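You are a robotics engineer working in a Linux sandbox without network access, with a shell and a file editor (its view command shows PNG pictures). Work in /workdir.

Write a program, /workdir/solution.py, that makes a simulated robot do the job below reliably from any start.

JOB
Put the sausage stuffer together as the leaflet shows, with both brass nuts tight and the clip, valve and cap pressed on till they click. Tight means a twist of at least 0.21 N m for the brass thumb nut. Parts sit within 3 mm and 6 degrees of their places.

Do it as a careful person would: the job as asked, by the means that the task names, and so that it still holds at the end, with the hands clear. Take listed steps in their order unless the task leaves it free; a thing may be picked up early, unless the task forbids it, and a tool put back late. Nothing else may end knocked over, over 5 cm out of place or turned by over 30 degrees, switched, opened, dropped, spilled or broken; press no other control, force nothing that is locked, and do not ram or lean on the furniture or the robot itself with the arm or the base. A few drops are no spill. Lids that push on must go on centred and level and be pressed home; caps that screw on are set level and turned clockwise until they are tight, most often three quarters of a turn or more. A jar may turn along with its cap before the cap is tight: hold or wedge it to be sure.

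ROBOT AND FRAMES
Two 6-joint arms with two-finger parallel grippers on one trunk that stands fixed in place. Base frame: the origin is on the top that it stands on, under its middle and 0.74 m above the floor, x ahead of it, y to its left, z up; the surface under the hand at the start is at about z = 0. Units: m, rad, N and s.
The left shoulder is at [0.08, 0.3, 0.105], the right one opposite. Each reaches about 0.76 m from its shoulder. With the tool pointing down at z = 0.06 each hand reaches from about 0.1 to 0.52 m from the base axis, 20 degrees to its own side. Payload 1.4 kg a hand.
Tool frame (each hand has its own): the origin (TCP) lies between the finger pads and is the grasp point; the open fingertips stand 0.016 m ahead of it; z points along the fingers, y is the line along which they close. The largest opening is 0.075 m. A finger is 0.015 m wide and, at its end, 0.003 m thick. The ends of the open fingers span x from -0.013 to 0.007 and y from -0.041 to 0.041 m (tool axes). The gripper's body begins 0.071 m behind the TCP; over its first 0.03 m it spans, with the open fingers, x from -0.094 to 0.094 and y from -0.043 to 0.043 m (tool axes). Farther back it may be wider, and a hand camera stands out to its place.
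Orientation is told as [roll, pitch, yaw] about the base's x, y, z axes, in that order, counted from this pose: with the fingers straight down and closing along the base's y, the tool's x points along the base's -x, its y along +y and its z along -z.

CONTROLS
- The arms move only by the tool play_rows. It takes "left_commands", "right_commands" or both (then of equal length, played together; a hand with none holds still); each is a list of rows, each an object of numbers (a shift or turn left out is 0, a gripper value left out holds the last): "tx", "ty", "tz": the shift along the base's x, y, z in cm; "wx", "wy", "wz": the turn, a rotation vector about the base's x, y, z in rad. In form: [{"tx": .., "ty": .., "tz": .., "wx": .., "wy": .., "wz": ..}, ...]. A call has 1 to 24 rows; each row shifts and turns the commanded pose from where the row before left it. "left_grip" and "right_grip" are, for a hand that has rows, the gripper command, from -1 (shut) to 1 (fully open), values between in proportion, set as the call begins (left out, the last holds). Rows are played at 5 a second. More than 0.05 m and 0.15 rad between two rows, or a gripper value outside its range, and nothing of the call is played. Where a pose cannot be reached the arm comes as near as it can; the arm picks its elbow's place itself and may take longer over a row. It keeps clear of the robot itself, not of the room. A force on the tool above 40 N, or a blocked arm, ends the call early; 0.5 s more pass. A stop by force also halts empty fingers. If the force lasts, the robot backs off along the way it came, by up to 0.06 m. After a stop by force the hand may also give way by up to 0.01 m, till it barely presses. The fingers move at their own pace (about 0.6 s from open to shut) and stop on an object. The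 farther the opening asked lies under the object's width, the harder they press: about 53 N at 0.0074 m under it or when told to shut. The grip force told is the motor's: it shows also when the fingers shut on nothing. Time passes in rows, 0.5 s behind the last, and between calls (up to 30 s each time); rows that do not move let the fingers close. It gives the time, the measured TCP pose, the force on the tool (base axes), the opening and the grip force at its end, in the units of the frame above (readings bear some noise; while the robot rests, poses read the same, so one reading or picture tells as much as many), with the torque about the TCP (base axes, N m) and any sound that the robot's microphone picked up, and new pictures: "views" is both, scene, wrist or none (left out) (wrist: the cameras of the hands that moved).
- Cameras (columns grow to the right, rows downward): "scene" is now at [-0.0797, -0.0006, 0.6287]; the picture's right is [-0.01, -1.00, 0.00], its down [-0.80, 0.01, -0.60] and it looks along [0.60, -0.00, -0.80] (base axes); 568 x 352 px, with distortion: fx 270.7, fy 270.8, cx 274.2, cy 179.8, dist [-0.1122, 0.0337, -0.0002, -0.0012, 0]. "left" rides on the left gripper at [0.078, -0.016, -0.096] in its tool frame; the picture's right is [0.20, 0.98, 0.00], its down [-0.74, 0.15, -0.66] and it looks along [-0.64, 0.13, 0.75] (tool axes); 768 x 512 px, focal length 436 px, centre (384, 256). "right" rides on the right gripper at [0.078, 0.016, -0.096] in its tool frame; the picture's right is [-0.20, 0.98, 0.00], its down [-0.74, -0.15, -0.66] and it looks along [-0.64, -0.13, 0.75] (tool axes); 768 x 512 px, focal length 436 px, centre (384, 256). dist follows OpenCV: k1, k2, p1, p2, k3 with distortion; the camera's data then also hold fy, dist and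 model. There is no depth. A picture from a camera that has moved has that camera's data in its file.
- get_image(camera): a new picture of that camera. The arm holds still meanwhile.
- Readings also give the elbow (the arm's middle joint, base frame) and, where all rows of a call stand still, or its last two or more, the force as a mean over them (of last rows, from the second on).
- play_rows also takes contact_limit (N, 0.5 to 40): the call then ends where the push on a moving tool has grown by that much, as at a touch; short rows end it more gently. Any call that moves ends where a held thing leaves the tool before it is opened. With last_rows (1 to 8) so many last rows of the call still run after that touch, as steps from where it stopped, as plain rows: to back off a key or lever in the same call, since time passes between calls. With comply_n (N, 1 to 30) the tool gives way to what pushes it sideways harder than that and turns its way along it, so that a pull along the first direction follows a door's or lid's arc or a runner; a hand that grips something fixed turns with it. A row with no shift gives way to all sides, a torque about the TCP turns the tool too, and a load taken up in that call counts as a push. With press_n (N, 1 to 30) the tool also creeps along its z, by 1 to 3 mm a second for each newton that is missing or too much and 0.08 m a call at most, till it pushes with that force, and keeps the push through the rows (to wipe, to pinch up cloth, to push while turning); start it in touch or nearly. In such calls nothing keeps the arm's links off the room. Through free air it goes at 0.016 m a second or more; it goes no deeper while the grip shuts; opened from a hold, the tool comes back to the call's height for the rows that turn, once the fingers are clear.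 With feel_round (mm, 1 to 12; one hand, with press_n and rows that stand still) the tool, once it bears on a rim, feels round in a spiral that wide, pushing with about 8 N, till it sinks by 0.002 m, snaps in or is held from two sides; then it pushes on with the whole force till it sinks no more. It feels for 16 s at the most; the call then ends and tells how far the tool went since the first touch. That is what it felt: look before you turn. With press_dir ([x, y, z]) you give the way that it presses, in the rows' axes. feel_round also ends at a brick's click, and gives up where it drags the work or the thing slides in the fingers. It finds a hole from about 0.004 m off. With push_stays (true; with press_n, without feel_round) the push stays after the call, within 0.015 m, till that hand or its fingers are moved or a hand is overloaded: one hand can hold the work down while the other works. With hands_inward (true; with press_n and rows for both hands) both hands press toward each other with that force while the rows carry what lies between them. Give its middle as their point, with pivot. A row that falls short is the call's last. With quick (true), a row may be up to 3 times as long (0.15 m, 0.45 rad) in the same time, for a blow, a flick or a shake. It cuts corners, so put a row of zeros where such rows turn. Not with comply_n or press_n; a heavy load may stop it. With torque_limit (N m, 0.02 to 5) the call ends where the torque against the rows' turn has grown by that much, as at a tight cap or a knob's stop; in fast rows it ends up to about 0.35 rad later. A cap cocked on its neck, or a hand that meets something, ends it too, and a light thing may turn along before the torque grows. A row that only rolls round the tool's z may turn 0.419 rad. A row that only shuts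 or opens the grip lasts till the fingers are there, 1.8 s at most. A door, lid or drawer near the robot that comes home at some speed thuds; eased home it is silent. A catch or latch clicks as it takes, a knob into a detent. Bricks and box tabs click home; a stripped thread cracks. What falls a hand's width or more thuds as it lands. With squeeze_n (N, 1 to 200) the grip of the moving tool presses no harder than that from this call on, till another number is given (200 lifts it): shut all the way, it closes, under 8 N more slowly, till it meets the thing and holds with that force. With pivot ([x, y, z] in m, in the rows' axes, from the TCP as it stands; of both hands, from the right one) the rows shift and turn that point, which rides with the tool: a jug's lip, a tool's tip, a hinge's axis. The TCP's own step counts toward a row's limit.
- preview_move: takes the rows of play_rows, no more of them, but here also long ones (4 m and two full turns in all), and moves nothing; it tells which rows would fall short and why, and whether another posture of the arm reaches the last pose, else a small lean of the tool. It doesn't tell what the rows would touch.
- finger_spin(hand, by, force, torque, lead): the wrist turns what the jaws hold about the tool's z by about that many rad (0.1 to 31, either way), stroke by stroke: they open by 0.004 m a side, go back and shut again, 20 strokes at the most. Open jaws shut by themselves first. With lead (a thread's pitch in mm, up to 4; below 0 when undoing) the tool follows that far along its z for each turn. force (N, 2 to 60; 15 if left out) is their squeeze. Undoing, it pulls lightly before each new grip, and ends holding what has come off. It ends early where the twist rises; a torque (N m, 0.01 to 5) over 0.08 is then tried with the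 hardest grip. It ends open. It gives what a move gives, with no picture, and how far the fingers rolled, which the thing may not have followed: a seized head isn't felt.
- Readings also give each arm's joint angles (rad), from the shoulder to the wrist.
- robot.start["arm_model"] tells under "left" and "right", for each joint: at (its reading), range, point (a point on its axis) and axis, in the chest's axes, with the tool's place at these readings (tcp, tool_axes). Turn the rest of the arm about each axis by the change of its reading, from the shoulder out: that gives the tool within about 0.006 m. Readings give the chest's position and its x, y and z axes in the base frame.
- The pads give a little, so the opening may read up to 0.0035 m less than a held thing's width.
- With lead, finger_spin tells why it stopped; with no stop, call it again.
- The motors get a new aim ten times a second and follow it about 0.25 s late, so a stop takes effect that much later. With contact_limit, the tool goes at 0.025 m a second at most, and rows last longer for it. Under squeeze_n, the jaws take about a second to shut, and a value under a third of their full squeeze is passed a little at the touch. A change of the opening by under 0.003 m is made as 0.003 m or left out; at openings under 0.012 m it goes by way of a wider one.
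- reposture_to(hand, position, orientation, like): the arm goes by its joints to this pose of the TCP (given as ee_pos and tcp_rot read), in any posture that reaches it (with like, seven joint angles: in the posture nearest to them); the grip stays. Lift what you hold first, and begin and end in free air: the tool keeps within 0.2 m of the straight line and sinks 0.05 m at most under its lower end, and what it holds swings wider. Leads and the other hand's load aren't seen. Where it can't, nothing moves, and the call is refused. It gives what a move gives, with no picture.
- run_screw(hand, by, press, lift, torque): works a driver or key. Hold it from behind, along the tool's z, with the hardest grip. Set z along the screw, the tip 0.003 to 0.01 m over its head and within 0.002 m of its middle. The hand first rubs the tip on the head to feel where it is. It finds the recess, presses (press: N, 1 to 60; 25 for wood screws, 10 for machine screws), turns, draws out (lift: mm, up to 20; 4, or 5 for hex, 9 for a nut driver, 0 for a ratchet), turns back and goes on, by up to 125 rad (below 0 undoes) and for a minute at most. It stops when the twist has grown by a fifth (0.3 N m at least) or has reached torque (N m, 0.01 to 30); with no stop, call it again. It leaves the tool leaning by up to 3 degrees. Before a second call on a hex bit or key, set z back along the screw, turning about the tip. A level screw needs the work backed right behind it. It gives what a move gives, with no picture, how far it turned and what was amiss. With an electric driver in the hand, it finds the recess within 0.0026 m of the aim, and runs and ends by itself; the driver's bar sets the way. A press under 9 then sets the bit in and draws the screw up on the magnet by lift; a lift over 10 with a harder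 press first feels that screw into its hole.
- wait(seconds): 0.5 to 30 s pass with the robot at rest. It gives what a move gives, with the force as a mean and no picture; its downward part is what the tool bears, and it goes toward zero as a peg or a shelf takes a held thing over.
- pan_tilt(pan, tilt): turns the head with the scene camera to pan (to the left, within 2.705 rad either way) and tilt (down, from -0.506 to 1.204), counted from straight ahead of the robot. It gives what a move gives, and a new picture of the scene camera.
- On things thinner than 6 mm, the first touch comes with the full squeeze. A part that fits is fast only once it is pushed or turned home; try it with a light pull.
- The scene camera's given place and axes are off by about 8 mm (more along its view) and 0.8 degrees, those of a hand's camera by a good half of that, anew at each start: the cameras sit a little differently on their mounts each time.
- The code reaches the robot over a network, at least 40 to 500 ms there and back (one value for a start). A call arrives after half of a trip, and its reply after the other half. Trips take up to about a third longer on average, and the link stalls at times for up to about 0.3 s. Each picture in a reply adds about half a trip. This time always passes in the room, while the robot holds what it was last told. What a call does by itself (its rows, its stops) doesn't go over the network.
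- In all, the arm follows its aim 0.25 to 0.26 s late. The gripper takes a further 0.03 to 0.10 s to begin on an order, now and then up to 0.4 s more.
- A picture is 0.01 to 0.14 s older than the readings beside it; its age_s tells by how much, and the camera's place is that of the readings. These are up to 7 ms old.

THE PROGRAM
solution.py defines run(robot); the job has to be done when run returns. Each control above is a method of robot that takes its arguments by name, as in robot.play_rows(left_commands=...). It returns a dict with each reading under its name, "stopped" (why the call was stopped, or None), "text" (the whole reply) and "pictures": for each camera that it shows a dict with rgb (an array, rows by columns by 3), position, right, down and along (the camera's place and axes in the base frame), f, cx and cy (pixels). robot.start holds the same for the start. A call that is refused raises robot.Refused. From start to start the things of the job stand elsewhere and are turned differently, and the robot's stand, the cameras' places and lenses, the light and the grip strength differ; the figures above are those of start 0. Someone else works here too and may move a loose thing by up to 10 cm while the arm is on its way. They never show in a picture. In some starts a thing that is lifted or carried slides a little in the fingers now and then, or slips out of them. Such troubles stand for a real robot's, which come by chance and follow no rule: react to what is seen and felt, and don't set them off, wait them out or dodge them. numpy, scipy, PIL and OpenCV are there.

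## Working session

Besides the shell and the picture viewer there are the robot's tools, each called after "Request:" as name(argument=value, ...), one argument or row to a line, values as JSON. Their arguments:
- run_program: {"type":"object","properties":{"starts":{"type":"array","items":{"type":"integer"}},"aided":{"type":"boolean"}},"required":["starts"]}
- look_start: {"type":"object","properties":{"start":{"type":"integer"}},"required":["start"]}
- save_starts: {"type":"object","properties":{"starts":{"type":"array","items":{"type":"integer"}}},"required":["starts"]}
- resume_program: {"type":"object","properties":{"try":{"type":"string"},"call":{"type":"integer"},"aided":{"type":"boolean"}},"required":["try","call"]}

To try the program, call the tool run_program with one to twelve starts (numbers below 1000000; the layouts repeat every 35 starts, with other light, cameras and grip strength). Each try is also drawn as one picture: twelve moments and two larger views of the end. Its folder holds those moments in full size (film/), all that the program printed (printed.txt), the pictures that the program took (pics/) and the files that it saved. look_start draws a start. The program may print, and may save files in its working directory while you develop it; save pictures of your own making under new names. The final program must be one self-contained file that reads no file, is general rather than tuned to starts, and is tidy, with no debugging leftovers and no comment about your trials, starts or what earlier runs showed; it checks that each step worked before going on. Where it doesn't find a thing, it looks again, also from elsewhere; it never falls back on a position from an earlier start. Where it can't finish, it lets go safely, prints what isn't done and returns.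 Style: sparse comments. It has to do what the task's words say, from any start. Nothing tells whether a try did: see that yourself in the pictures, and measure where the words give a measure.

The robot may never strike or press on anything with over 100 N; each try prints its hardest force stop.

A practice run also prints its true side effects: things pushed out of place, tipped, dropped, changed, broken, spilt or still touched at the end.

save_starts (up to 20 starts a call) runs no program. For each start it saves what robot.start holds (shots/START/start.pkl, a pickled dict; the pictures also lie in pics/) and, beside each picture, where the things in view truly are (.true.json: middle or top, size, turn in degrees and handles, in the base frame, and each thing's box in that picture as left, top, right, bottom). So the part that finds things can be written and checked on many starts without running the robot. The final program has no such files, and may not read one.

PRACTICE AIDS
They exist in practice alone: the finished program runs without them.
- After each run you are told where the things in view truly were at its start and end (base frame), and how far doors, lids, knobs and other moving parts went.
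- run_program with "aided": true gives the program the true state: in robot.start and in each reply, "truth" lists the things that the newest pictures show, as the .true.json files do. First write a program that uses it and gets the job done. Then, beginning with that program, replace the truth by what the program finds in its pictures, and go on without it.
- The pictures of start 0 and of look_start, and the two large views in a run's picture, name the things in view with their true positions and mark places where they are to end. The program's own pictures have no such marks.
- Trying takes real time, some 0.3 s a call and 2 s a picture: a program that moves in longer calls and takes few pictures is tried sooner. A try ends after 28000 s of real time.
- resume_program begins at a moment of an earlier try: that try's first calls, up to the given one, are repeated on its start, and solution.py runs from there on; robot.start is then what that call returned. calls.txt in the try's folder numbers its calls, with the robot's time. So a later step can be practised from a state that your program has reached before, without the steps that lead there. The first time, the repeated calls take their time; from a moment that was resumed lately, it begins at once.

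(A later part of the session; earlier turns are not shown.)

```bash
cd /workdir; cat src/m_handle.py
```

```text
# ---------------------------------------------------------------- handling parts

GENTLY = dict(contact_limit=12)


def travel(world, arm, goal, then=(), **options):
    """Takes a hand to a pose, provided that the robot will let it go on from there as planned."""
    for _ in range(4):
        path = plan_path(world, arm, goal)
        if arm.allowed(path) and (not len(then) or arm.allowed(path[::-1][::len(path) // 16 + 1][::-1] + list(then))):
            stopped = arm.follow(path, **options)
            world.other(arm).crowded.clear()
            if stopped:
                raise Trouble(f'the {arm.name} arm was stopped on its way: {stopped}')
            return
        if world.clearance(arm, np.array([goal, *then]), arm.width, ignore=world.bodies).min() < -5 * MM:
            break
    world.mishaps.append(then[0] if len(then) else goal)
    raise Trouble(f'the {arm.name} arm would meet the robot')


def park(world, arm):
    if norm(arm.angles - PARKED) > 0.2:
        travel(world, arm, forward(arm.side, PARKED))


def marks_of(body):
    points = body.shape.cloud
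    return apply(body.T, points[np.linspace(0, len(points) - 1, 16).astype(int)])


def go_and_see(world, arm, marks, distance, **wishes):
    """Brings an arm's camera to where it shows the marks; False if there is no such place."""
    for _ in range(3):
        view = plan_view(world, arm, marks, distance, **wishes)
        if view is None:
            break
        try:
            travel(world, arm, view)
            return True
        except Trouble as trouble:
            note('no view', trouble)
            arm.crowded.append(inverse(arm.side, view))
    return False


def take_hold(world, body, hold):
    """Makes a part ride with the hand that has closed on it, lined up between the pads."""
    arm, site = hold.arm, hold.site
    body.origin, body.rivals = body.T if body.parent is None else body.origin, []
    body.put(body.guess(), 0, arm.calibration)
    centre = apply(hold.turn, np.multiply(site.centre, MM))
    lever = adjoint(pose(centre, inv(body.local)[:3, :3]))
    body.loosen(lever @ spread((0.5, 2, 0.5), (3, 1.5, 3)) @ lever.T)
    across = body.local[1, :3]
    rows, misses, widths = [np.r_[across, np.cross(centre, across)]], [-apply(body.local, centre)[1]], [0.3 * MM]
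    for direction, half in ((np.cross(site.axis, EZ), site.half_length), (EZ, site.half_height)):
        if half > 2 and body.kind != 'horn':
            direction = hold.turn[:3, :3] @ direction
            rows.append(np.r_[0, 0, 0, np.cross(direction, across)])
            misses.append(-direction @ across)
            widths.append(1.2 * DEG)
    rows = np.array(rows) / np.array(widths)[:, None]
    world.belief.absorb(arm.calibration.guess().inverse() @ body.guess(), rows.T @ rows,
                        rows.T @ np.divide(misses, widths))
    arm.held, arm.grasped, arm.held_width = body, centre, arm.width
    arm.changed_load()


def allow_sliding(arm, shift, turn):
    lever = adjoint(pose(arm.grasped, inv(arm.held.local)[:3, :3]))
    arm.held.loosen(lever @ spread((shift, 0.1, shift), (0.2 * turn, turn, 0.2 * turn)) @ lever.T)


def check_held(world, arm, shift=1.0, turn=2.5):
    """Looks at the part in a hand, allowing for it having slid between the pads."""
    for scale in (1, 6):
        if arm.empty:
            raise Trouble(f'the {arm.held.kind} has slipped out')
        allow_sliding(arm, scale * shift, scale * turn)
        if arm.held in world.look(arm, arm.held):
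            return
    raise Trouble(f'the {arm.held.kind} does not show in the hand')


def approach_gap(world, arm, tool, opening):
    return world.clearance(arm, np.array([backed(tool, d) for d in (0, 0.006, 0.012, 0.02, 0.035)]), opening).min()


def best_opening(world, arm, tool, width):
    """The opening that leaves most room on both sides of the fingers."""
    openings = np.minimum(width + np.array([NARROW, 0.01, 0.014, 0.02, 0.028]), FULL_OPENING)
    return max(openings, key=lambda jaws: min(approach_gap(world, arm, tool, jaws), 7 * MM) - 0.02 * jaws)


def reach_round(world, body, hold, onward):
    """Puts the open fingers round a part, correcting the aim from ever closer looks."""
    arm, planned = hold.arm, body.T @ hold.tool
    park(world, world.other(arm))
    opening = best_opening(world, arm, planned, hold.site.width * MM)
    travel(world, arm, backed(planned, APPROACH), [planned, shifted(planned, onward)], **arm.jaws(opening))
    for distance in (NEAR, 0.012):
        body.loosen(body.upright_spread((0.7, 0.7, 0.1), (0.1, 0.1, 1)))
        if body not in world.look(arm, body):
            raise Missing(body)
        if distance == NEAR and body.parent is None:
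            Finder(world, world.latest, arm.camera).review(body)
        goal = body.T @ hold.tool
        note('pick', body.kind, twist_between(planned, goal), 'opening', opening / MM)
        if (norm(goal[:3, 3] - planned[:3, 3]) > 10 * MM or norm(twist_between(planned, goal)[3:]) > 15 * DEG
                or approach_gap(world, arm, goal, opening) < 0.3 * MM or reach_cost(arm, goal[None], 1) == np.inf):
            raise Trouble(f'the {body.kind} lies otherwise than planned for')
        arm.settle(backed(goal, distance), within=distance / 8, tries=2, **({} if distance == NEAR else GENTLY))
    arm.glide(goal, 0.004, **GENTLY)
    arm.settle(goal, within=1.3 * MM, tries=2, **GENTLY)
    note('at grasp', arm.miss(goal, np.zeros(3)) @ goal[:3, :3] / MM)
    if norm(arm.miss(goal, np.zeros(3))) > 3 * MM:
        world.mishaps.append(goal)
        raise Trouble(f'the fingers did not get round the {body.kind}')
    return opening


def grasp(world, body, hold, onward):
    arm, opening = hold.arm, reach_round(world, body, hold, onward)
    arm.grip(0)
    note('width', arm.width / MM, hold.site.width)
    if not -4.5 < arm.width / MM - hold.site.width < 2.5 or arm.width < 1 * MM:
        arm.grip(opening)
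        world.mishaps.append(arm.T)
        raise Trouble(f'the fingers did not close on the {body.kind}')
    take_hold(world, body, hold)


def pick(world, body, hold):
    arm, lift = hold.arm, lift_for(world, body)
    grasp(world, body, hold, lift)
    stopped = arm.glide(shifted(arm.T, lift), 0.006)
    if stopped:
        raise Trouble(f'the {body.kind} did not come up: {stopped}')
    check_held(world, arm, 0.5, 2)


def best_place(world, arm, places, rise):
    """Of some poses for a held part, the index of the one that it is best put at."""
    ends = Holds(world, arm, arm.held, places, rise, False, inv(arm.held.local)[None], np.array([arm.width]))
    rows = cheapest(0, ends)[2]
    if rows is None:
        raise Trouble(f'the {arm.held.kind} cannot be put there as it is held')
    return rows[0]


def let_go(world, arm, parent=None):
    """Opens a hand as far as there is room and draws it back."""
    body = arm.held
    body.put(body.guess(), body.upright_spread(0.6, 1.2), parent)
    arm.held = None
    way = np.array([backed(arm.T, d) for d in (0, 0.012, 0.04)])
    openings = np.minimum(arm.width + np.array([0.016, 0.011, 0.007, 0.0045]), FULL_OPENING)
    roomy = [jaws for jaws in openings if world.clearance(arm, way, jaws, ignore=(body,)).min() > 1.5 * MM]
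    arm.grip(roomy[0] if roomy else openings[-1])
    arm.changed_load()
    arm.follow(line(arm.T, way[1], 0.003) + line(way[1], way[2], 0.008))


def put_down(world, arm, places):
    """Stands the held part on the best of some free places."""
    body = arm.held
    places = (places[:, None] @ body.shape.alike).reshape(-1, 4, 4)
    T = places[best_place(world, arm, places, 0.03 * EZ)]
    world.mishaps.append(T @ inv(body.local))
    travel(world, arm, shifted(T, 0.03 * EZ) @ inv(body.local))
    check_held(world, arm)
    arm.settle(shifted(T, 0.006 * EZ) @ inv(body.local), within=1.5 * MM)
    arm.glide(shifted(T, -0.001 * EZ) @ inv(body.local), 0.003, contact_limit=8)
    note('put down', (body.T - T)[:3, 3] / MM)
    if norm(body.middle - apply(T, body.shape.mesh.centre)) > 6 * MM:
        arm.glide(shifted(arm.T, 0.025 * EZ))
        raise Trouble(f'something is in the way of the {body.kind}')
    world.mishaps.pop()
    let_go(world, arm)
    body.loosen(body.upright_spread((1.5, 1.5, 1), 3))
    rest_on_table(world, body)
    if body not in world.look(arm, body):
        raise Missing(body)


def rest_on_table(world, body):
    """Takes in that a part lies on the table in the nearest of its resting poses."""
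    up = body.T[2, :3]
    ways = [rest @ turn for rest in body.shape.rests for turn in body.shape.alike]
    rest = max(ways, key=lambda T: T[2, :3] @ up)
    if body.shape.round and abs(rest[2, 2]) < 0.9:
        rest = rest @ pose(R=rz(swing(up * (1, 1, 0), rest[2, :3])[2]))
    level = turned(body.T, swing(body.T[:3, :3] @ rest[2, :3], EZ), body.middle)
    level[2, 3] = rest[2, 3] + 0.01 * (level[2, 3] - rest[2, 3] > 0.006)
    world.belief.tie(body.guess(), level, body.upright_spread((300, 300, 0.3), (0.4, 0.4, 300)))


def watch(world, arm, step, way):
    """Brings the other hand's camera to where it shows a seat from the side, clear of a hand's way."""
    observer, mouth = world.other(arm), apply(step.seat, step.nose) + step.entry * step.out
    marks = np.r_[marks_of(step.body)[::2], mouth + 0.012 * ALL_ROUND[::3, 0]]
    for berth in (0.045, 0.08):
        if not go_and_see(world, observer, marks, 0.22, unlike=[mouth - arm.camera.T[:3, 3]], subject=step.body,
                          others=[arm.T, *way], berth=berth):
            break
        if arm.allowed(way):
            return True
        arm.crowded.clear()
    park(world, observer)
    return False


class Insertion:
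    """Guides a held part onto its seat, watched by both hands' cameras."""

    def __init__(self, world, arm, step):
        self.world, self.arm, self.step, self.body = world, arm, step, step.body
        self.watched, self.clicks_before, alike = False, world.clicks, step.body.shape.alike
        self.turn = step.turn if step.engaged else alike[best_place(world, arm, step.seat @ alike, step.rise)]

    def goal(self, height):
        return shifted(self.step.seat @ self.turn, height * self.step.out) @ inv(self.body.local)

    @property
    def nose(self):
        return apply(self.body.local @ inv(self.turn), self.step.nose)

    @property
    def clicked(self):
        return self.step.clicks and self.world.clicks > self.clicks_before

    def look(self):
        if self.arm.held and self.arm.empty:
            raise Trouble(f'the {self.body.kind} has slipped out')
        cameras = (self.arm, self.world.other(self.arm))[:1 + self.watched]
        seen = [self.body in self.world.look(arm, self.body, self.step.parent) for arm in cameras]
        note('look', self.step.name, self.step.error())
        return any(seen)

    def touched(self):
        self.arm.calibration.bend()
        allow_sliding(self.arm, 0.3, 1)
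        self.look()

    def hover(self):
        way = [self.goal(0), backed(self.goal(0), 0.04)]
        if not self.step.engaged:
            travel(self.world, self.arm, self.goal(self.step.entry + 0.012), way)
        check_held(self.world, self.arm)
        self.watched = watch(self.world, self.arm, self.step, way)

    def enter(self):
        """Lines the part up and lowers it a little way in; after some misses it feels for the opening."""
        arm, step = self.arm, self.step
        for attempt in range(6):
            arm.settle(self.goal(step.entry + 0.007), self.nose, 2 * MM, 2)
            self.look()
            arm.glide(self.goal(step.entry + 0.003), 0.002)
            self.look()
            stopped = arm.glide(self.goal(step.entry - step.dip - 2 * MM), 0.0015, contact_limit=7)
            self.touched()
            note('probe', bool(stopped), 'in by', (step.entry - step.height) / MM)
            if attempt % 3 == 2 and not (step.engaged or self.clicked):
                arm.play([arm.aim] * 3, press_n=8, feel_round=3, press_dir=list(-step.out))
                self.touched()
                note('felt', step.error())
            if step.engaged or self.clicked:
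                return
        raise Trouble(f'the {self.body.kind} does not go in')

    def slide(self):
        for _ in range(3):
            before = self.step.height
            if self.clicked:
                break
            stopped = self.arm.glide(self.goal(-1.5 * MM), 0.003, contact_limit=10)
            self.touched()
            note('slid', bool(stopped))
            if self.step.height < 2 * MM or self.step.height > before - 2 * MM or self.body.kind == 'nut':
                break

    def press(self):
        """Pushes harder and harder, up to the step's force or a click."""
        arm, step, base = self.arm, self.step, self.arm.aim
        if self.clicked or not step.push:
            return
        for force in np.arange(6, 1.4 * step.push, 5):
            stopped = arm.lean(base, -force * step.out, self.nose)
            note('pressed', force, arm.force, step.error())
            if stopped or self.clicked or arm.force @ step.out > step.push:
                break
        arm.relax()
        self.touched()

    def withdraw(self):
        self.arm.glide(self.goal(self.step.entry + 0.01), 0.003, contact_limit=15)

    @property
    def home(self):
        return self.clicked if self.step.clicks else self.step.height < (12 if self.body.kind == 'nut' else 3) * MM

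    def run(self):
        """Gives whether the part is seen, or was heard, to be on its seat once the hand has let go."""
        step = self.step
        self.hover()
        step.tried = True
        for again in (True, False):
            if not step.engaged:
                try:
                    self.enter()
                except Trouble:
                    self.world.mishaps.append(self.goal(0))
                    self.withdraw()
                    raise
            self.slide()
            self.press()
            if self.home or not again:
                break
            self.withdraw()
        let_go(self.world, self.arm, step.parent)
        self.body.loosen(self.body.upright_spread((0.5, 0.5, 2), 1))
        if self.clicked:
            self.body.put(step.parent.guess() @ (step.local @ self.turn), spread(0.5, 1), step.parent)
        if not self.look() and not self.clicked:
            raise Missing(self.body)
        return self.clicked if step.clicks else step.seated()


class Screwing:
    """Turns a nut down its post in strokes about the upright, with the hand leaning as it has to."""

    TURNS = rz(-np.arange(48) * 7.5 * DEG)
    OPENING, SQUEEZE, DRAG, TIGHT = 0.038, 18, 0.17, 0.33

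    def __init__(self, world, step):
        self.world, self.step, self.nut = world, step, step.body
        self.arm, self.tools = self.longest_stroke()

    def on_axis(self, height):
        return shifted(self.step.seat, height * self.step.out)

    def longest_stroke(self):
        """The arm and the tool poses, in the seat's frame, of the best clockwise stroke."""
        world, grasps, options = self.world, grasps_of(self.nut.shape), []
        leans = np.round(np.arctan2(grasps.poses[:, 1, 2], -grasps.poses[:, 2, 2]) / DEG)
        lowest = placed_balls(grasps.poses, hand_balls(30))[..., 2].min(1)
        for arm, lean in itertools.product(world.arms, np.unique(leans[abs(leans) < 75])):
            usable = np.flatnonzero((leans == lean) & (lowest > 3 * MM))
            if not len(usable):
                continue
            k = usable[grasps.costs[usable].argmin()]
            tools = pose(R=self.TURNS) @ grasps.poses[k]
            placed, parked = self.on_axis(0) @ tools, [forward(-arm.side, PARKED)]
            good = arm.calibration.room(inverse(arm.side, np.stack([placed, shifted(placed, 0.012 * EZ)]))).min(0) > 0.1
            good &= mishap_cost(world, placed) < 1.5
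            if good.any():
                good[good] = world.clearance(arm, placed[good], self.OPENING, ignore=[self.nut], others=parked,
                                             taper=30) > 2 * MM
            runs = ndimage.label(np.tile(good, 2))[0]
            if runs.any():
                run = np.flatnonzero(runs == np.bincount(runs)[1:].argmax() + 1)[:24] % len(tools)
                options.append((len(run) - 0.7 * grasps.costs[k], arm, tools[run]))
                note('stroke option', arm.name, lean, len(run), grasps.costs[k])
        if not options or max(len(option[2]) for option in options) < 5:
            raise Trouble('there is no room to turn the nut')
        return max(options, key=lambda option: option[0])[1:]

    def progress(self, tools):
        return np.argmin([norm(twist_between(self.arm.T, T)[3:]) for T in tools])

    def swing_to(self, index):
        """Takes the open fingers round the nut to a pose of the stroke."""
        arm, tools = self.arm, self.on_axis(max(self.step.height, 0)) @ self.tools
        way = np.linspace(self.progress(tools), index, abs(self.progress(tools) - index) + 1).astype(int)
        if arm.follow(shifted(tools[way], 1 * MM * EZ), wait=2, rest=1, **arm.jaws(self.OPENING)):
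            raise Trouble('the hand was stopped on its way round the nut')
        if norm(arm.miss(tools[index], np.zeros(3))) > 2.5 * MM:
            arm.settle(tools[index], within=2 * MM, tries=2)

    def take(self, squeeze):
        """Grips the nut at the start of a stroke and gives the stroke's poses."""
        self.swing_to(0)
        self.arm.grip(0, squeeze)
        if abs(self.arm.width - 0.0275) > 3 * MM:
            raise Trouble('the fingers did not close on the nut')
        return self.on_axis(max(self.step.height, 0) - 0.5 * MM) @ self.tools

    def twist(self, tools):
        """Turns through some poses and gives the twist that is left standing; None if the turn was cut short."""
        stopped = self.arm.follow(tools, free=False, rest=3)
        note('turned', self.progress(self.on_axis(0) @ self.tools), 'torque', self.arm.torque, 'force', self.arm.force, 'width', self.arm.width / MM)
        return None if stopped else self.arm.torque @ self.step.out

    def measure(self):
        self.nut.loosen(spread((0.1, 0.1, 1), 0.1))
        self.arm.calibration.bend()
        self.world.look(self.arm, self.nut, self.step.parent)
        note('look', self.step.error(), [t['centre'] + [t['yaw']] for t in DEV['reply'].get('truth', []) if 'nut' in t['name']])

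    def run_down(self):
        """Turns with a light grip, which slips when the nut has landed."""
        for count in range(int(12 * len(self.TURNS) / len(self.tools))):
            twist = self.twist(self.take(self.SQUEEZE))
            dragging = twist is None or twist > self.DRAG
            if dragging or count % 2:
                self.measure()
            if self.step.height < (3 if dragging else 1) * MM:
                return
        raise Trouble('the nut does not run down its thread')

    def tighten(self):
        """Turns with the full grip, bit by bit, and lets go while the twist stands."""
        for _ in range(int(3 * len(self.TURNS) / len(self.tools))):
            tools, firm = self.take(200), 0
            for k in range(1, len(tools), 3):
                twist = self.twist(tools[k:k + 3])
                if twist is None:
                    break
                firm = firm + 1 if twist > self.TIGHT else 0
                if firm == 2:
                    self.arm.grip(self.OPENING)
                    return
        raise Trouble('the nut does not get tight')

    def run(self):
        world, arm, step = self.world, self.arm, self.step
        door = arm.calibration.room(inverse(arm.side, backed(step.seat @ self.tools, APPROACH))).argmax()
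        self.nut.put(step.parent.guess() @ (inv(step.parent.T) @ self.on_axis(step.height)), spread(0.5, 0.5), step.parent)
        reach_round(world, self.nut, Hold(arm, self.tools[door], self.nut.shape.sites[0], np.eye(4)), 0 * EZ)
        try:
            self.run_down()
            self.tighten()
        finally:
            self.swing_to(door)
            arm.glide(backed(arm.T, 0.04), 0.006)
        self.measure()
        return step.seated()
```

```bash
cd /workdir; cat src/h_world.py src/k_steps.py src/n_job.py
```

```text
# ---------------------------------------------------------------- the scene

KINDS = ('frame', 'leaflet', 'board', 'barrel', 'yoke', 'piston', 'crank', 'pan', 'horn', 'clip', 'rod', 'cap',
         'nut', 'nut', 'valve')
LEAST_SUPPORT = dict(rod=0.3, barrel=0.38, pan=0.38, crank=0.38, nut=0.38, leaflet=0.35)
LEAST_COLOUR = dict(rod=0, barrel=0.05, pan=0, crank=0.1)
FAR = 0.06
RIVAL_SLACK, RIVAL_MARGIN = ((3, 3, 0.3), (0.4, 0.4, 8)), 28
CRUISING_FLOOR, CLUTTER_HEIGHT, TALL_HEIGHT, GROUND_CELL = 0.035, 0.032, 0.28, 0.01
GROUND = np.stack(np.meshgrid(np.arange(0, 80), np.arange(-75, 76), 0, indexing='ij'), -1)[:, :, 0] * GROUND_CELL
PARKED = np.array([-0.5, -0.35, 1.2, 1.2, 1.57, 0])


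def loaded_hand(opening, load):
    balls = hand_balls(round(opening / MM))
    return balls if load is None else np.r_[balls, np.c_[load, np.full(len(load), 1.5 * MM)]]


def ground_value(grid, points):
    cells = np.clip(np.round((points[..., :2] - GROUND[0, 0, :2]) / GROUND_CELL), 0, np.array(grid.shape) - 1).astype(int)
    return grid[cells[..., 0], cells[..., 1]]


def upright_spread(T, shape, shift, turn):
    """A twist covariance from deviations along and about the base's axes, at a body's middle."""
    A = adjoint(inv(T) @ pose(apply(T, shape.mesh.centre)))
    return A @ spread(shift, turn) @ A.T


class Body(Node):
    def __init__(self, belief, kind):
        super().__init__(belief, np.eye(4), spread(1, 1))
        self.kind, self.shape, self.known, self.fitted = kind, shapes()[kind], False, False
        self.origin, self.step, self.inspections = None, None, 0
        self.rivals, self.sights, self.ghosts, self.glimpses = [], [], [], []

    @property
    def middle(self):
        return apply(self.T, self.shape.mesh.centre)

    def upright_spread(self, shift, turn):
        return upright_spread(self.T, self.shape, shift, turn)

    def shows_in(self, seen, share=1.0):
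        least = share * LEAST_SUPPORT.get(self.kind, 0.42) + 0.13 * seen.latitude
        return (seen.support >= least and seen.surprise < 28 * share ** 4
                and (self.parent is not None or seen.colour >= LEAST_COLOUR.get(self.kind, 0.2)))

    @property
    def doubtful(self):
        """Whether it has yet to be reviewed from another side, or might lie in another way."""
        twice = any(a @ b < np.cos(20 * DEG) for a, b in itertools.combinations(self.sights, 2))
        return self.kind != 'leaflet' and self.parent is None and (bool(self.rivals) or not twice)

    def covers(self, spot):
        return self.kind != 'board' and norm((apply(self.T, self.shape.cloud) - spot)[:, :2]).min() < 0.015

    def lose(self):
        self.put(self.guess(), 0)
        self.known, self.rivals, self.sights, self.glimpses, self.inspections = False, [], [], [], 0

    def set_down(self, T, shift, turn):
        self.put(Guess(T), 0)
        self.loosen(self.upright_spread(shift, turn))
        self.known = True


class World:
    def __init__(self, robot):
        self.robot, self.belief, self.clicks = robot, Filter(), 0
        self.arms = [Arm(self, name, robot.start) for name in ('left', 'right')]
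        self.head = Node(self.belief, Picture(robot.start['pictures']['scene']).told, spread(8, 0.8))
        self.bodies = [Body(self.belief, kind) for kind in KINDS]
        self.relief, self.paper = np.zeros(GROUND.shape[:2]), np.zeros(GROUND.shape[:2], bool)
        self.unseen, self.clutter = np.ones_like(self.relief), np.ones_like(self.relief)
        self.parts = [body for body in self.bodies if body.kind not in ('leaflet', 'board')]
        self.mishaps, self.searched = [], []

    def __getitem__(self, kind):
        return self.bodies[KINDS.index(kind)]

    @property
    def known(self):
        return [body for body in self.bodies if body.known]

    def riders(self, body):
        return [other for other in self.known if other is not body and other.rides_on(body)]

    @property
    def floor(self):
        """How high the hands keep on their ways: above all that has not been found."""
        heights = [body.shape.corners[:, 2].max() + 0.02 for body in self.bodies
                   if not body.known and body.kind != 'leaflet']
        return max([CRUISING_FLOOR, *heights])

    def other(self, arm):
        return self.arms[arm is self.arms[0]]

    def call(self, control, **arguments):
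        try:
            reply = getattr(self.robot, control)(**arguments)
        except self.robot.Refused as refusal:
            raise Trouble(f'{control} was refused: {refusal}')
        if 'time_s' in reply:
            for arm in self.arms:
                arm.read(reply)
        self.clicks += bool(re.search('heard:.*(click|snap)', reply['text']))
        return reply

    def blockers(self, camera, *but):
        """The meshes that may hide things from a camera, posed in its frame."""
        items = [(hand_mesh(arm.gap_mm), arm.T) for arm in self.arms]
        items += [(body.shape.mesh, body.T) for body in self.known if body not in but]
        view = inv(camera)
        return [(mesh, view @ T) for mesh, T in items]

    def find_mount(self, arm, data):
        """Finds where a hand's camera sits, from the fingers that it shows."""
        picture = Picture(data)
        arm.table_tone = picture.table_tone
        fingers = Shape(finger_lofts(arm.width, np.r_[[0.7 * FINGER[0] + 0.3 * FINGER[1]], FINGER[1:]]))
        guess = arm.camera.guess().inverse() @ arm.calibration.guess()
        seen = sight(picture, fingers, guess.T, self.belief.covariance(guess), [])
        if seen and seen.support > 0.3:
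            self.belief.absorb(guess, seen.information, seen.pull)

    def picture(self, arm):
        picture = Picture(self.call('get_image', camera=arm.name)['pictures'][arm.name], arm.table_tone)
        arm.moved_to(picture.told @ inv(arm.told_mount))
        if not arm.held:
            picture.blank(picture.silhouette(hand_mesh(arm.gap_mm), inv(arm.camera.local)))
        return picture

    def sight(self, picture, camera, body, slack=0):
        guess = camera.guess().inverse() @ body.guess()
        return sight(picture, body.shape, guess.T, self.belief.covariance(guess) + slack, self.blockers(camera.T, body))

    def measure(self, picture, camera, body, in_focus):
        """Fits a body in a picture and takes the result in. Gives whether it was seen."""
        seen, slack = self.sight(picture, camera, body), 0
        if seen is None or 0 < seen.length < (40 if in_focus else 120):
            return False
        there = body.shows_in(seen)
        if in_focus and not there:
            farther = self.sight(picture, camera, body, self.slack(body))
            if body.shows_in(farther) and (farther.support > seen.support + 0.08 or seen.surprise > 12):
                seen, slack, there = farther, self.slack(body), True
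            else:
                there = body.shows_in(seen, 0.8)
        note('      saw' if there else '      MISSED', body.kind, seen, np.any(slack), in_focus)
        if there:
            body.loosen(slack)
            self.belief.absorb(camera.guess().inverse() @ body.guess(), seen.information, seen.pull)
        return there

    def reconsider(self, picture, camera, body):
        """Weighs the rival ways in which a body may lie and drops the worst. Gives whether another has won."""
        guess, blockers, ways = camera.guess().inverse() @ body.guess(), self.blockers(camera.T, body), []
        for lead, relative in [(0, np.eye(4)), *body.rivals]:
            prior = guess @ relative
            covariance = self.belief.covariance(prior) + upright_spread(body.T @ relative, body.shape, *RIVAL_SLACK)
            seen = (len(body.rivals) < 5 and sight(picture, body.shape, prior.T, covariance, blockers)
                    or Sighting(picture, body.shape, prior.T, covariance, blockers, prior.T, 10))
            ways.append((lead + seen.evidence, relative, seen))
        own, kept = ways[0], []
        for way in sorted(ways, key=lambda way: -way[0]):
            if all(body.shape.angle_between(way[2].T, other[2].T) > 12 * DEG for other in kept):
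                kept.append(own if body.shape.angle_between(way[2].T, own[2].T) < 12 * DEG else way)
        top, relative, seen = kept[0]
        if camera is self.head:
            kept = [(max(score, top - RIVAL_MARGIN / 2), T, fit) for score, T, fit in kept]
        elif not body.shows_in(seen):
            return False
        body.rivals = [(score - top, inv(relative) @ T) for score, T, _ in kept[1:] if score > top - RIVAL_MARGIN]
        note('rivals', body.kind, 'switched' * (seen is not own[2]), [int(way[0] - top) for way in kept[1:4]], len(body.rivals))
        if seen is not own[2]:
            body.put(body.guess() @ relative, 0)
            body.loosen(body.upright_spread(*RIVAL_SLACK))
        return seen is not own[2]

    def vacated(self, picture, camera, body):
        """Whether bare table shows where a loose body should be."""
        guess = camera.guess().inverse() @ body.guess()
        if body.parent or body.kind == 'rod' or np.trace(self.belief.covariance(guess)[:3, :3]) > body.shape.mesh.radius ** 2 / 3:
            return False
        points, colours, areas = showing_patches(picture, body.shape, guess.T, self.blockers(camera.T, body))
        areas = areas * (colours == body.shape.key)
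        bare = picture.material_at(TABLE, apply(guess.T, points))
        return (areas.sum() > 50 and len(points) > 0.12 * len(body.shape.patches[0])
                and bare @ areas > (0.45 if body.kind in ('frame', 'board') else 0.75) * areas.sum())

    def lose(self, body):
        note('LOST', body.kind)
        if not body.known:
            return
        if body.doubtful:
            body.ghosts.append(body.middle)
        self.unseen = np.maximum(self.unseen, 0.03 + np.exp(-(norm(GROUND - body.middle) / 0.15) ** 2))
        self.searched = [item for item in self.searched if norm(item[0] - body.middle) > 0.15]
        body.lose()

    def look(self, arm, *focus):
        """Takes a picture, updates all that it shows and gives the bodies that were found."""
        self.latest = picture = self.picture(arm)
        for held in (a.held for a in self.arms if a.held):
            held.loosen(spread(0.2, 0.25))
        found = set()
        for body in sorted(self.known, key=lambda body: (body.kind == 'leaflet', bool(body.rivals), body.kind == 'board')):
            if body.kind == 'leaflet' and not found:
                break
            there = self.measure(picture, arm.camera, body, body in focus)
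            if body.rivals and self.reconsider(picture, arm.camera, body):
                there = self.measure(picture, arm.camera, body, body in focus)
            if there:
                found.add(body)
        for body in self.known:
            twins = [other for other in self.known if other.kind == body.kind and other is not body
                     and norm(other.middle - body.middle) < 0.012 and body.parent is None]
            if twins or body not in found and self.vacated(picture, arm.camera, body):
                self.lose(body)
        return found

    def slack(self, body):
        """How far a body may have shifted unnoticed."""
        if body.parent is None:
            return body.upright_spread((6, 6, 0.3), (0.5, 0.5, 6))
        return body.upright_spread(3, 8 if isinstance(body.parent, Calibration) else 4)

    def altitude(self, tools, opening, load=None):
        """How far a hand and its load are above the table and its clutter."""
        balls = placed_balls(tools, loaded_hand(opening, load))
        return (balls[..., 2] - balls[..., 3] - ground_value(self.relief, balls)).min(-1)

    def clearance(self, arm, tools, opening, load=None, ignore=(), others=None, taper=0.0, berth=0.03):
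        """The least gap that an arm, its hand and its load leave at each tool pose; wide gaps count as FAR.

        With a taper, gaps count for less the farther they are from the fingertips, as a turn of the tool uses them up.
        """
        if len(tools) > 60:
            return np.concatenate([self.clearance(arm, batch, opening, load, ignore, others, taper, berth)
                                   for batch in np.array_split(tools, len(tools) // 50 + 1)])
        angles, hand = inverse(arm.side, tools), loaded_hand(opening, load)
        balls = np.concatenate([placed_balls(tools, hand), link_balls(arm.side, angles)[:, 2:]], 1)
        weights = 1 / (1 + taper * np.clip(np.r_[norm(hand[:, :3]), np.ones(16)] - 0.02, 0, 0.1))
        centres, radii = np.ascontiguousarray(np.moveaxis(balls[..., :3], -1, 0)), balls[..., 3]
        lows, highs = centres - radii, centres + radii
        coarse = np.flatnonzero((hand[:, 3] > 5 * MM) | (np.arange(len(hand)) % 8 == 0))
        guard = guard_gap(arm.side, angles, balls[:, coarse], balls[:, -12:]) + 0.012
        gap = np.min([np.full(len(tools), FAR), (lows[2] * weights).min(1), np.maximum(0.22 * guard, guard - 0.021),
                      *(0.2 * norm((angles - q) * JOINT_WEIGHT) - 0.02 for q in arm.barred + arm.crowded)], 0)

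        def near(points, margin):
            low, high = points.min(0)[:, None] - margin, points.max(0)[:, None] + margin
            rows = np.flatnonzero(((bounds[1] > low) & (bounds[0] < high)).all(0))
            i, j = np.nonzero(((highs[:, rows] > low[..., None]) & (lows[:, rows] < high[..., None])).all(0))
            return rows[i], j

        bounds, other = (lows.min(2), highs.max(2)), self.other(arm)
        others = np.array([other.T] if others is None else others)
        for theirs in (link_balls(other.side, inverse(other.side, others)).reshape(-1, 4),
                       placed_balls(others, hand_balls(other.gap_mm)).reshape(-1, 4)):
            i, j = near(theirs[:, :3], theirs[:, 3].max() + berth + 0.025)
            d, k = cKDTree(theirs[:, :3]).query(centres[:, i, j].T, distance_upper_bound=0.12 + berth)
            np.minimum.at(gap, i, d - radii[i, j] - np.r_[theirs[:, 3], 0][k] - berth)
        for body in self.bodies:
            if body.known and body not in ignore and body.parent is not arm.calibration:
                T = body.T
                i, j = near(apply(T, body.shape.corners), 0.025)
                if len(i):
                    d = body.shape.distance(apply(inv(T), centres[:, i, j].T)) - radii[i, j]
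                    np.minimum.at(gap, i, (d - (0.004 if body.kind == 'leaflet' else 0)) * weights[j])
        return gap


# ---------------------------------------------------------------- the leaflet

class Step:
    """A part's seat on its parent, how far out of it the two first meet (mm) and the push that sends it home (N)."""

    def __init__(self, name, body, parent, seat, entry, push=0, way_out=EZ, clicks=False):
        self.name, self.body, self.parent, self.push, self.clicks = name, body, parent, push, clicks
        self.local, self.entry, self.way_out = pose(np.multiply(seat, MM)), entry * MM, way_out
        self.nose, self.tried = way_out * (body.shape.mesh.vertices @ way_out).min(), False
        body.step = self

    @property
    def seat(self):
        return self.parent.T @ self.local

    @property
    def out(self):
        return self.parent.T[:3, :3] @ self.way_out

    @property
    def rise(self):
        return self.out * (self.entry + 0.012)

    @property
    def height(self):
        return (self.body.T - self.seat)[:3, 3] @ self.out

    @property
    def turn(self):
        """Of the turns that leave the part alike, the one that it has on its seat."""
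        alike = self.body.shape.alike
        return alike[np.einsum('nij,ij->n', alike[:, :3, :3], (inv(self.seat) @ self.body.T)[:3, :3]).argmax()]

    def error(self):
        """How far the part is from its seat, as a twist in the seat's axes."""
        twist = twist_between(self.seat, self.body.T @ inv(self.turn))
        twist[5] *= not self.body.shape.round
        return twist

    @property
    def dip(self):
        return min(self.entry - 1.5 * MM, 4 * MM)

    @property
    def engaged(self):
        error = self.error()
        return (norm(np.cross(error[:3], self.way_out)) < 5 * MM and norm(error[3:]) < 15 * DEG
                and -6 * MM < self.height < self.entry - 0.6 * self.dip)

    def seated(self, shift=2.5 * MM, turn=5 * DEG):
        error = self.error()
        return norm(np.cross(error[:3], self.way_out)) < shift and self.height < shift and norm(error[3:]) < turn


def leaflet_steps(world):
    frame, barrel, piston, yoke, rod = (world[kind] for kind in ('frame', 'barrel', 'piston', 'yoke', 'rod'))
    nuts = [body for body in world.bodies if body.kind == 'nut']
    return [Step('drip pan', world['pan'], frame, (0, -115, 14), 3.2),
            Step('barrel', barrel, frame, (0, 0, 14), 12),
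            Step('horn', world['horn'], barrel, (0, -46, 23.3), 34),
            Step('clip', world['clip'], barrel, (0, -48.5, 32.2), 8.9, 32, clicks=True),
            Step('piston', piston, barrel, (0, 0, 73), 22, 12),
            Step('valve', world['valve'], piston, VENT, 4.8, 32, clicks=True),
            Step('yoke', yoke, frame, (0, 0, 143.8), 27.2),
            Step('first nut', nuts[0], frame, (-70, 0, 153.6), 17.7),
            Step('second nut', nuts[1], frame, (70, 0, 153.6), 17.7),
            Step('rod', rod, yoke, (0, 0, -44.5), 89.5),
            Step('cap', world['cap'], rod, (0, 0, 119), 10.5, 32, clicks=True),
            Step('crank', world['crank'], yoke, (16, -43.9, 28.2), 24, way_out=-EY)]


# ---------------------------------------------------------------- the job

def overlook(world, data=None, leniency=0):
    """Checks with the head's camera what has been moved, and looks for the big things."""
    picture = Picture(data or world.call('get_image', camera='scene')['pictures']['scene'])
    for body in world.known:
        if world.vacated(picture, world.head, body):
            world.lose(body)
    scan(world, picture, world.head, leniency)


def look_about(world, arm, *focus, leniency=0):
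    found = world.look(arm, *focus)
    for body in set(focus) - found:
        world.lose(body)
    scan(world, world.latest, arm.camera, leniency, found)


def visit(world, marks, distance, **wishes):
    """Shows some marks to the camera of the nearer arm, or else of the other one; gives that arm."""
    def effort(arm):
        return norm(marks.mean(0) - shoulder(arm.side)) + 0.1 * (norm(arm.angles - PARKED) < 0.2)

    for arm in sorted(world.arms, key=effort):
        park(world, world.other(arm))
        if go_and_see(world, arm, marks, distance, **wishes):
            return arm
    return None


def likeliest_spot(world):
    """Where on the table, of all that has not been seen well, a missing part most likely lies."""
    frame, leaflet = world['frame'], world['leaflet']
    x, y = GROUND[..., 0], GROUND[..., 1] - frame.known * frame.middle[1]
    likely = np.exp(-((x - 0.37) / 0.3) ** 4 - (y / 0.45) ** 4) * (x > 0.07) * (world.relief < TALL_HEIGHT)
    for side in (1, -1):
        likely[norm((GROUND - shoulder(side))[..., :2]) < 0.07] = 0
    for body, middle, size in ((frame, (0, -0.045), (0.09, 0.105)), (leaflet, (0, 0.15), (0.18, 0.15))):
        if body.known:
            likely[(abs(apply(inv(body.T), GROUND)[..., :2] - middle) < size).all(-1)] *= 0.03
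    interest = ndimage.gaussian_filter(world.unseen * likely, 5) * (likely > 0.04)
    for body in world.bodies:
        bumps = [weight * np.exp(-(norm(GROUND - spot) / 0.06) ** 2) for spot, weight in body.glimpses
                 if not body.known and not any(other.covers(spot) for other in world.known)]
        interest += np.max([0 * likely, *bumps], 0) * np.sqrt(likely)
    for spot, _ in world.searched:
        interest *= 1 - 0.7 * np.exp(-(norm(GROUND - spot) / 0.09) ** 2)
    return GROUND.reshape(-1, 3)[interest.argmax()]


def search(world, leniency):
    spot = likeliest_spot(world)
    before = [sight for place, sight in world.searched if norm(place - spot) < 0.1]
    arm = visit(world, spot + 0.06 * ALL_ROUND[::3, 0], 0.3, unlike=before[-2:])
    note('search', spot, arm and arm.name)
    if arm:
        look_about(world, arm, leniency=leniency)
    world.searched.append((spot, spot - arm.camera.T[:3, 3] if arm else -EZ))


def inspect(world, body, leniency=0):
    """Looks at a body from another side, to make plain where and how it lies."""
    body.inspections += 1
    arm = visit(world, marks_of(body), max(0.16 + body.shape.mesh.radius, world.floor + 0.1),
                unlike=body.sights[-4:], subject=body)
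    note('inspect', body.kind, arm and arm.name)
    if arm:
        look_about(world, arm, body, leniency=leniency)


def explore(world, wanted, views):
    """Looks about until the wanted bodies have been found and all finds have been confirmed."""
    for count in range(views):
        doubtful = [body for body in world.known if body.doubtful and body.inspections < 3]
        missing, leniency = not all(body.known for body in wanted), np.clip(count / 10 - 1.5, 0, 1)
        if missing and (not doubtful or count < 8 or count % 3 == 0):
            search(world, leniency)
        elif doubtful:
            inspect(world, min(doubtful, key=lambda body: min(norm(body.middle - a.T[:3, 3]) for a in world.arms)),
                    leniency)
        else:
            break


def anchor(world, arm):
    """Shows the frame to an arm's camera, which tells how far the arm is from its readings."""
    frame, tried = world['frame'], []
    park(world, world.other(arm))
    while frame.known and len(tried) < 4 and go_and_see(world, arm, marks_of(frame), 0.33, unlike=tried, subject=frame):
        tried.append(frame.middle - arm.camera.T[:3, 3])
        if world.measure(world.picture(arm), arm.camera, frame, False):
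            look_about(world, arm)
            return


def survey(world):
    for arm in world.arms:
        world.find_mount(arm, world.robot.start['pictures'][arm.name])
    overlook(world, world.robot.start['pictures']['scene'])
    for arm in world.arms:
        park(world, arm)
    overlook(world)
    explore(world, [world['frame']], 0 if world['frame'].known else 12)
    for arm in world.arms:
        anchor(world, arm)
    explore(world, world.parts, 45)


def clear_hands(world):
    """Leaves both hands empty and off the work, whatever went wrong."""
    for arm in world.arms:
        body = arm.held
        if body and arm.empty:
            world.lose(body)
            arm.held = None
        elif body:
            arm.glide(shifted(arm.T, lift_for(world, body)), 0.005, **GENTLY)
            spots = resting_poses(body.shape, free_spots(world, body), body.shape.rests)
            put_down(world, arm, np.r_[spots, [body.origin]])
        if world.clearance(arm, arm.T[None], arm.width)[0] < 0.01 or world.altitude(arm.T[None], arm.width)[0] < 0.02:
            arm.glide(backed(arm.T, 0.03), 0.006, **GENTLY)


def advance(world, step):
    """Makes one move toward a step; gives whether the step is done."""
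    clear_hands(world)
    overlook(world)
    explore(world, world.parts, 6)
    explore(world, (step.parent, step.body), 30)
    for body in (step.parent, step.body):
        if not body.known:
            raise Trouble(f'the {body.kind} is nowhere to be seen')
    if step.body.kind == 'nut' and step.engaged:
        return Screwing(world, step).run()
    if step.tried and step.seated() and not step.clicks:
        step.body.put(step.body.guess(), 0, step.parent)
        return True
    move = plan_move(world, step.body, step.seat, step.rise)
    if move is None:
        raise Trouble(f'there is no way to take the {step.name}')
    note('move', move.body.kind, move.hold.arm.name, move.stopover is not None)
    if move.stopover is not None:
        pick(world, move.body, move.hold)
        put_down(world, move.hold.arm, move.stopover[None])
        return False
    if step.engaged:
        grasp(world, step.body, move.hold, step.rise)
    else:
        pick(world, step.body, move.hold)
    return Insertion(world, move.hold.arm, step).run() and step.body.kind != 'nut'


def do_step(world, step):
    setbacks = 0
    for _ in range(20):
        try:
            if advance(world, step):
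                step.body.fitted = True
                return
        except Trouble as trouble:
            note('TROUBLE', trouble)
            setbacks += 1
            if setbacks == int(CONFIG.get('setbacks', 10)):
                raise
            if isinstance(trouble, Missing):
                world.lose(trouble.body)
            step.body.sights, step.body.inspections = step.body.sights[-1:], 0
    raise Trouble(f'the {step.name} would not stay on its seat')


def run(robot):
    world = World(robot)
    survey(world)
    for step in leaflet_steps(world):
        do_step(world, step)
```

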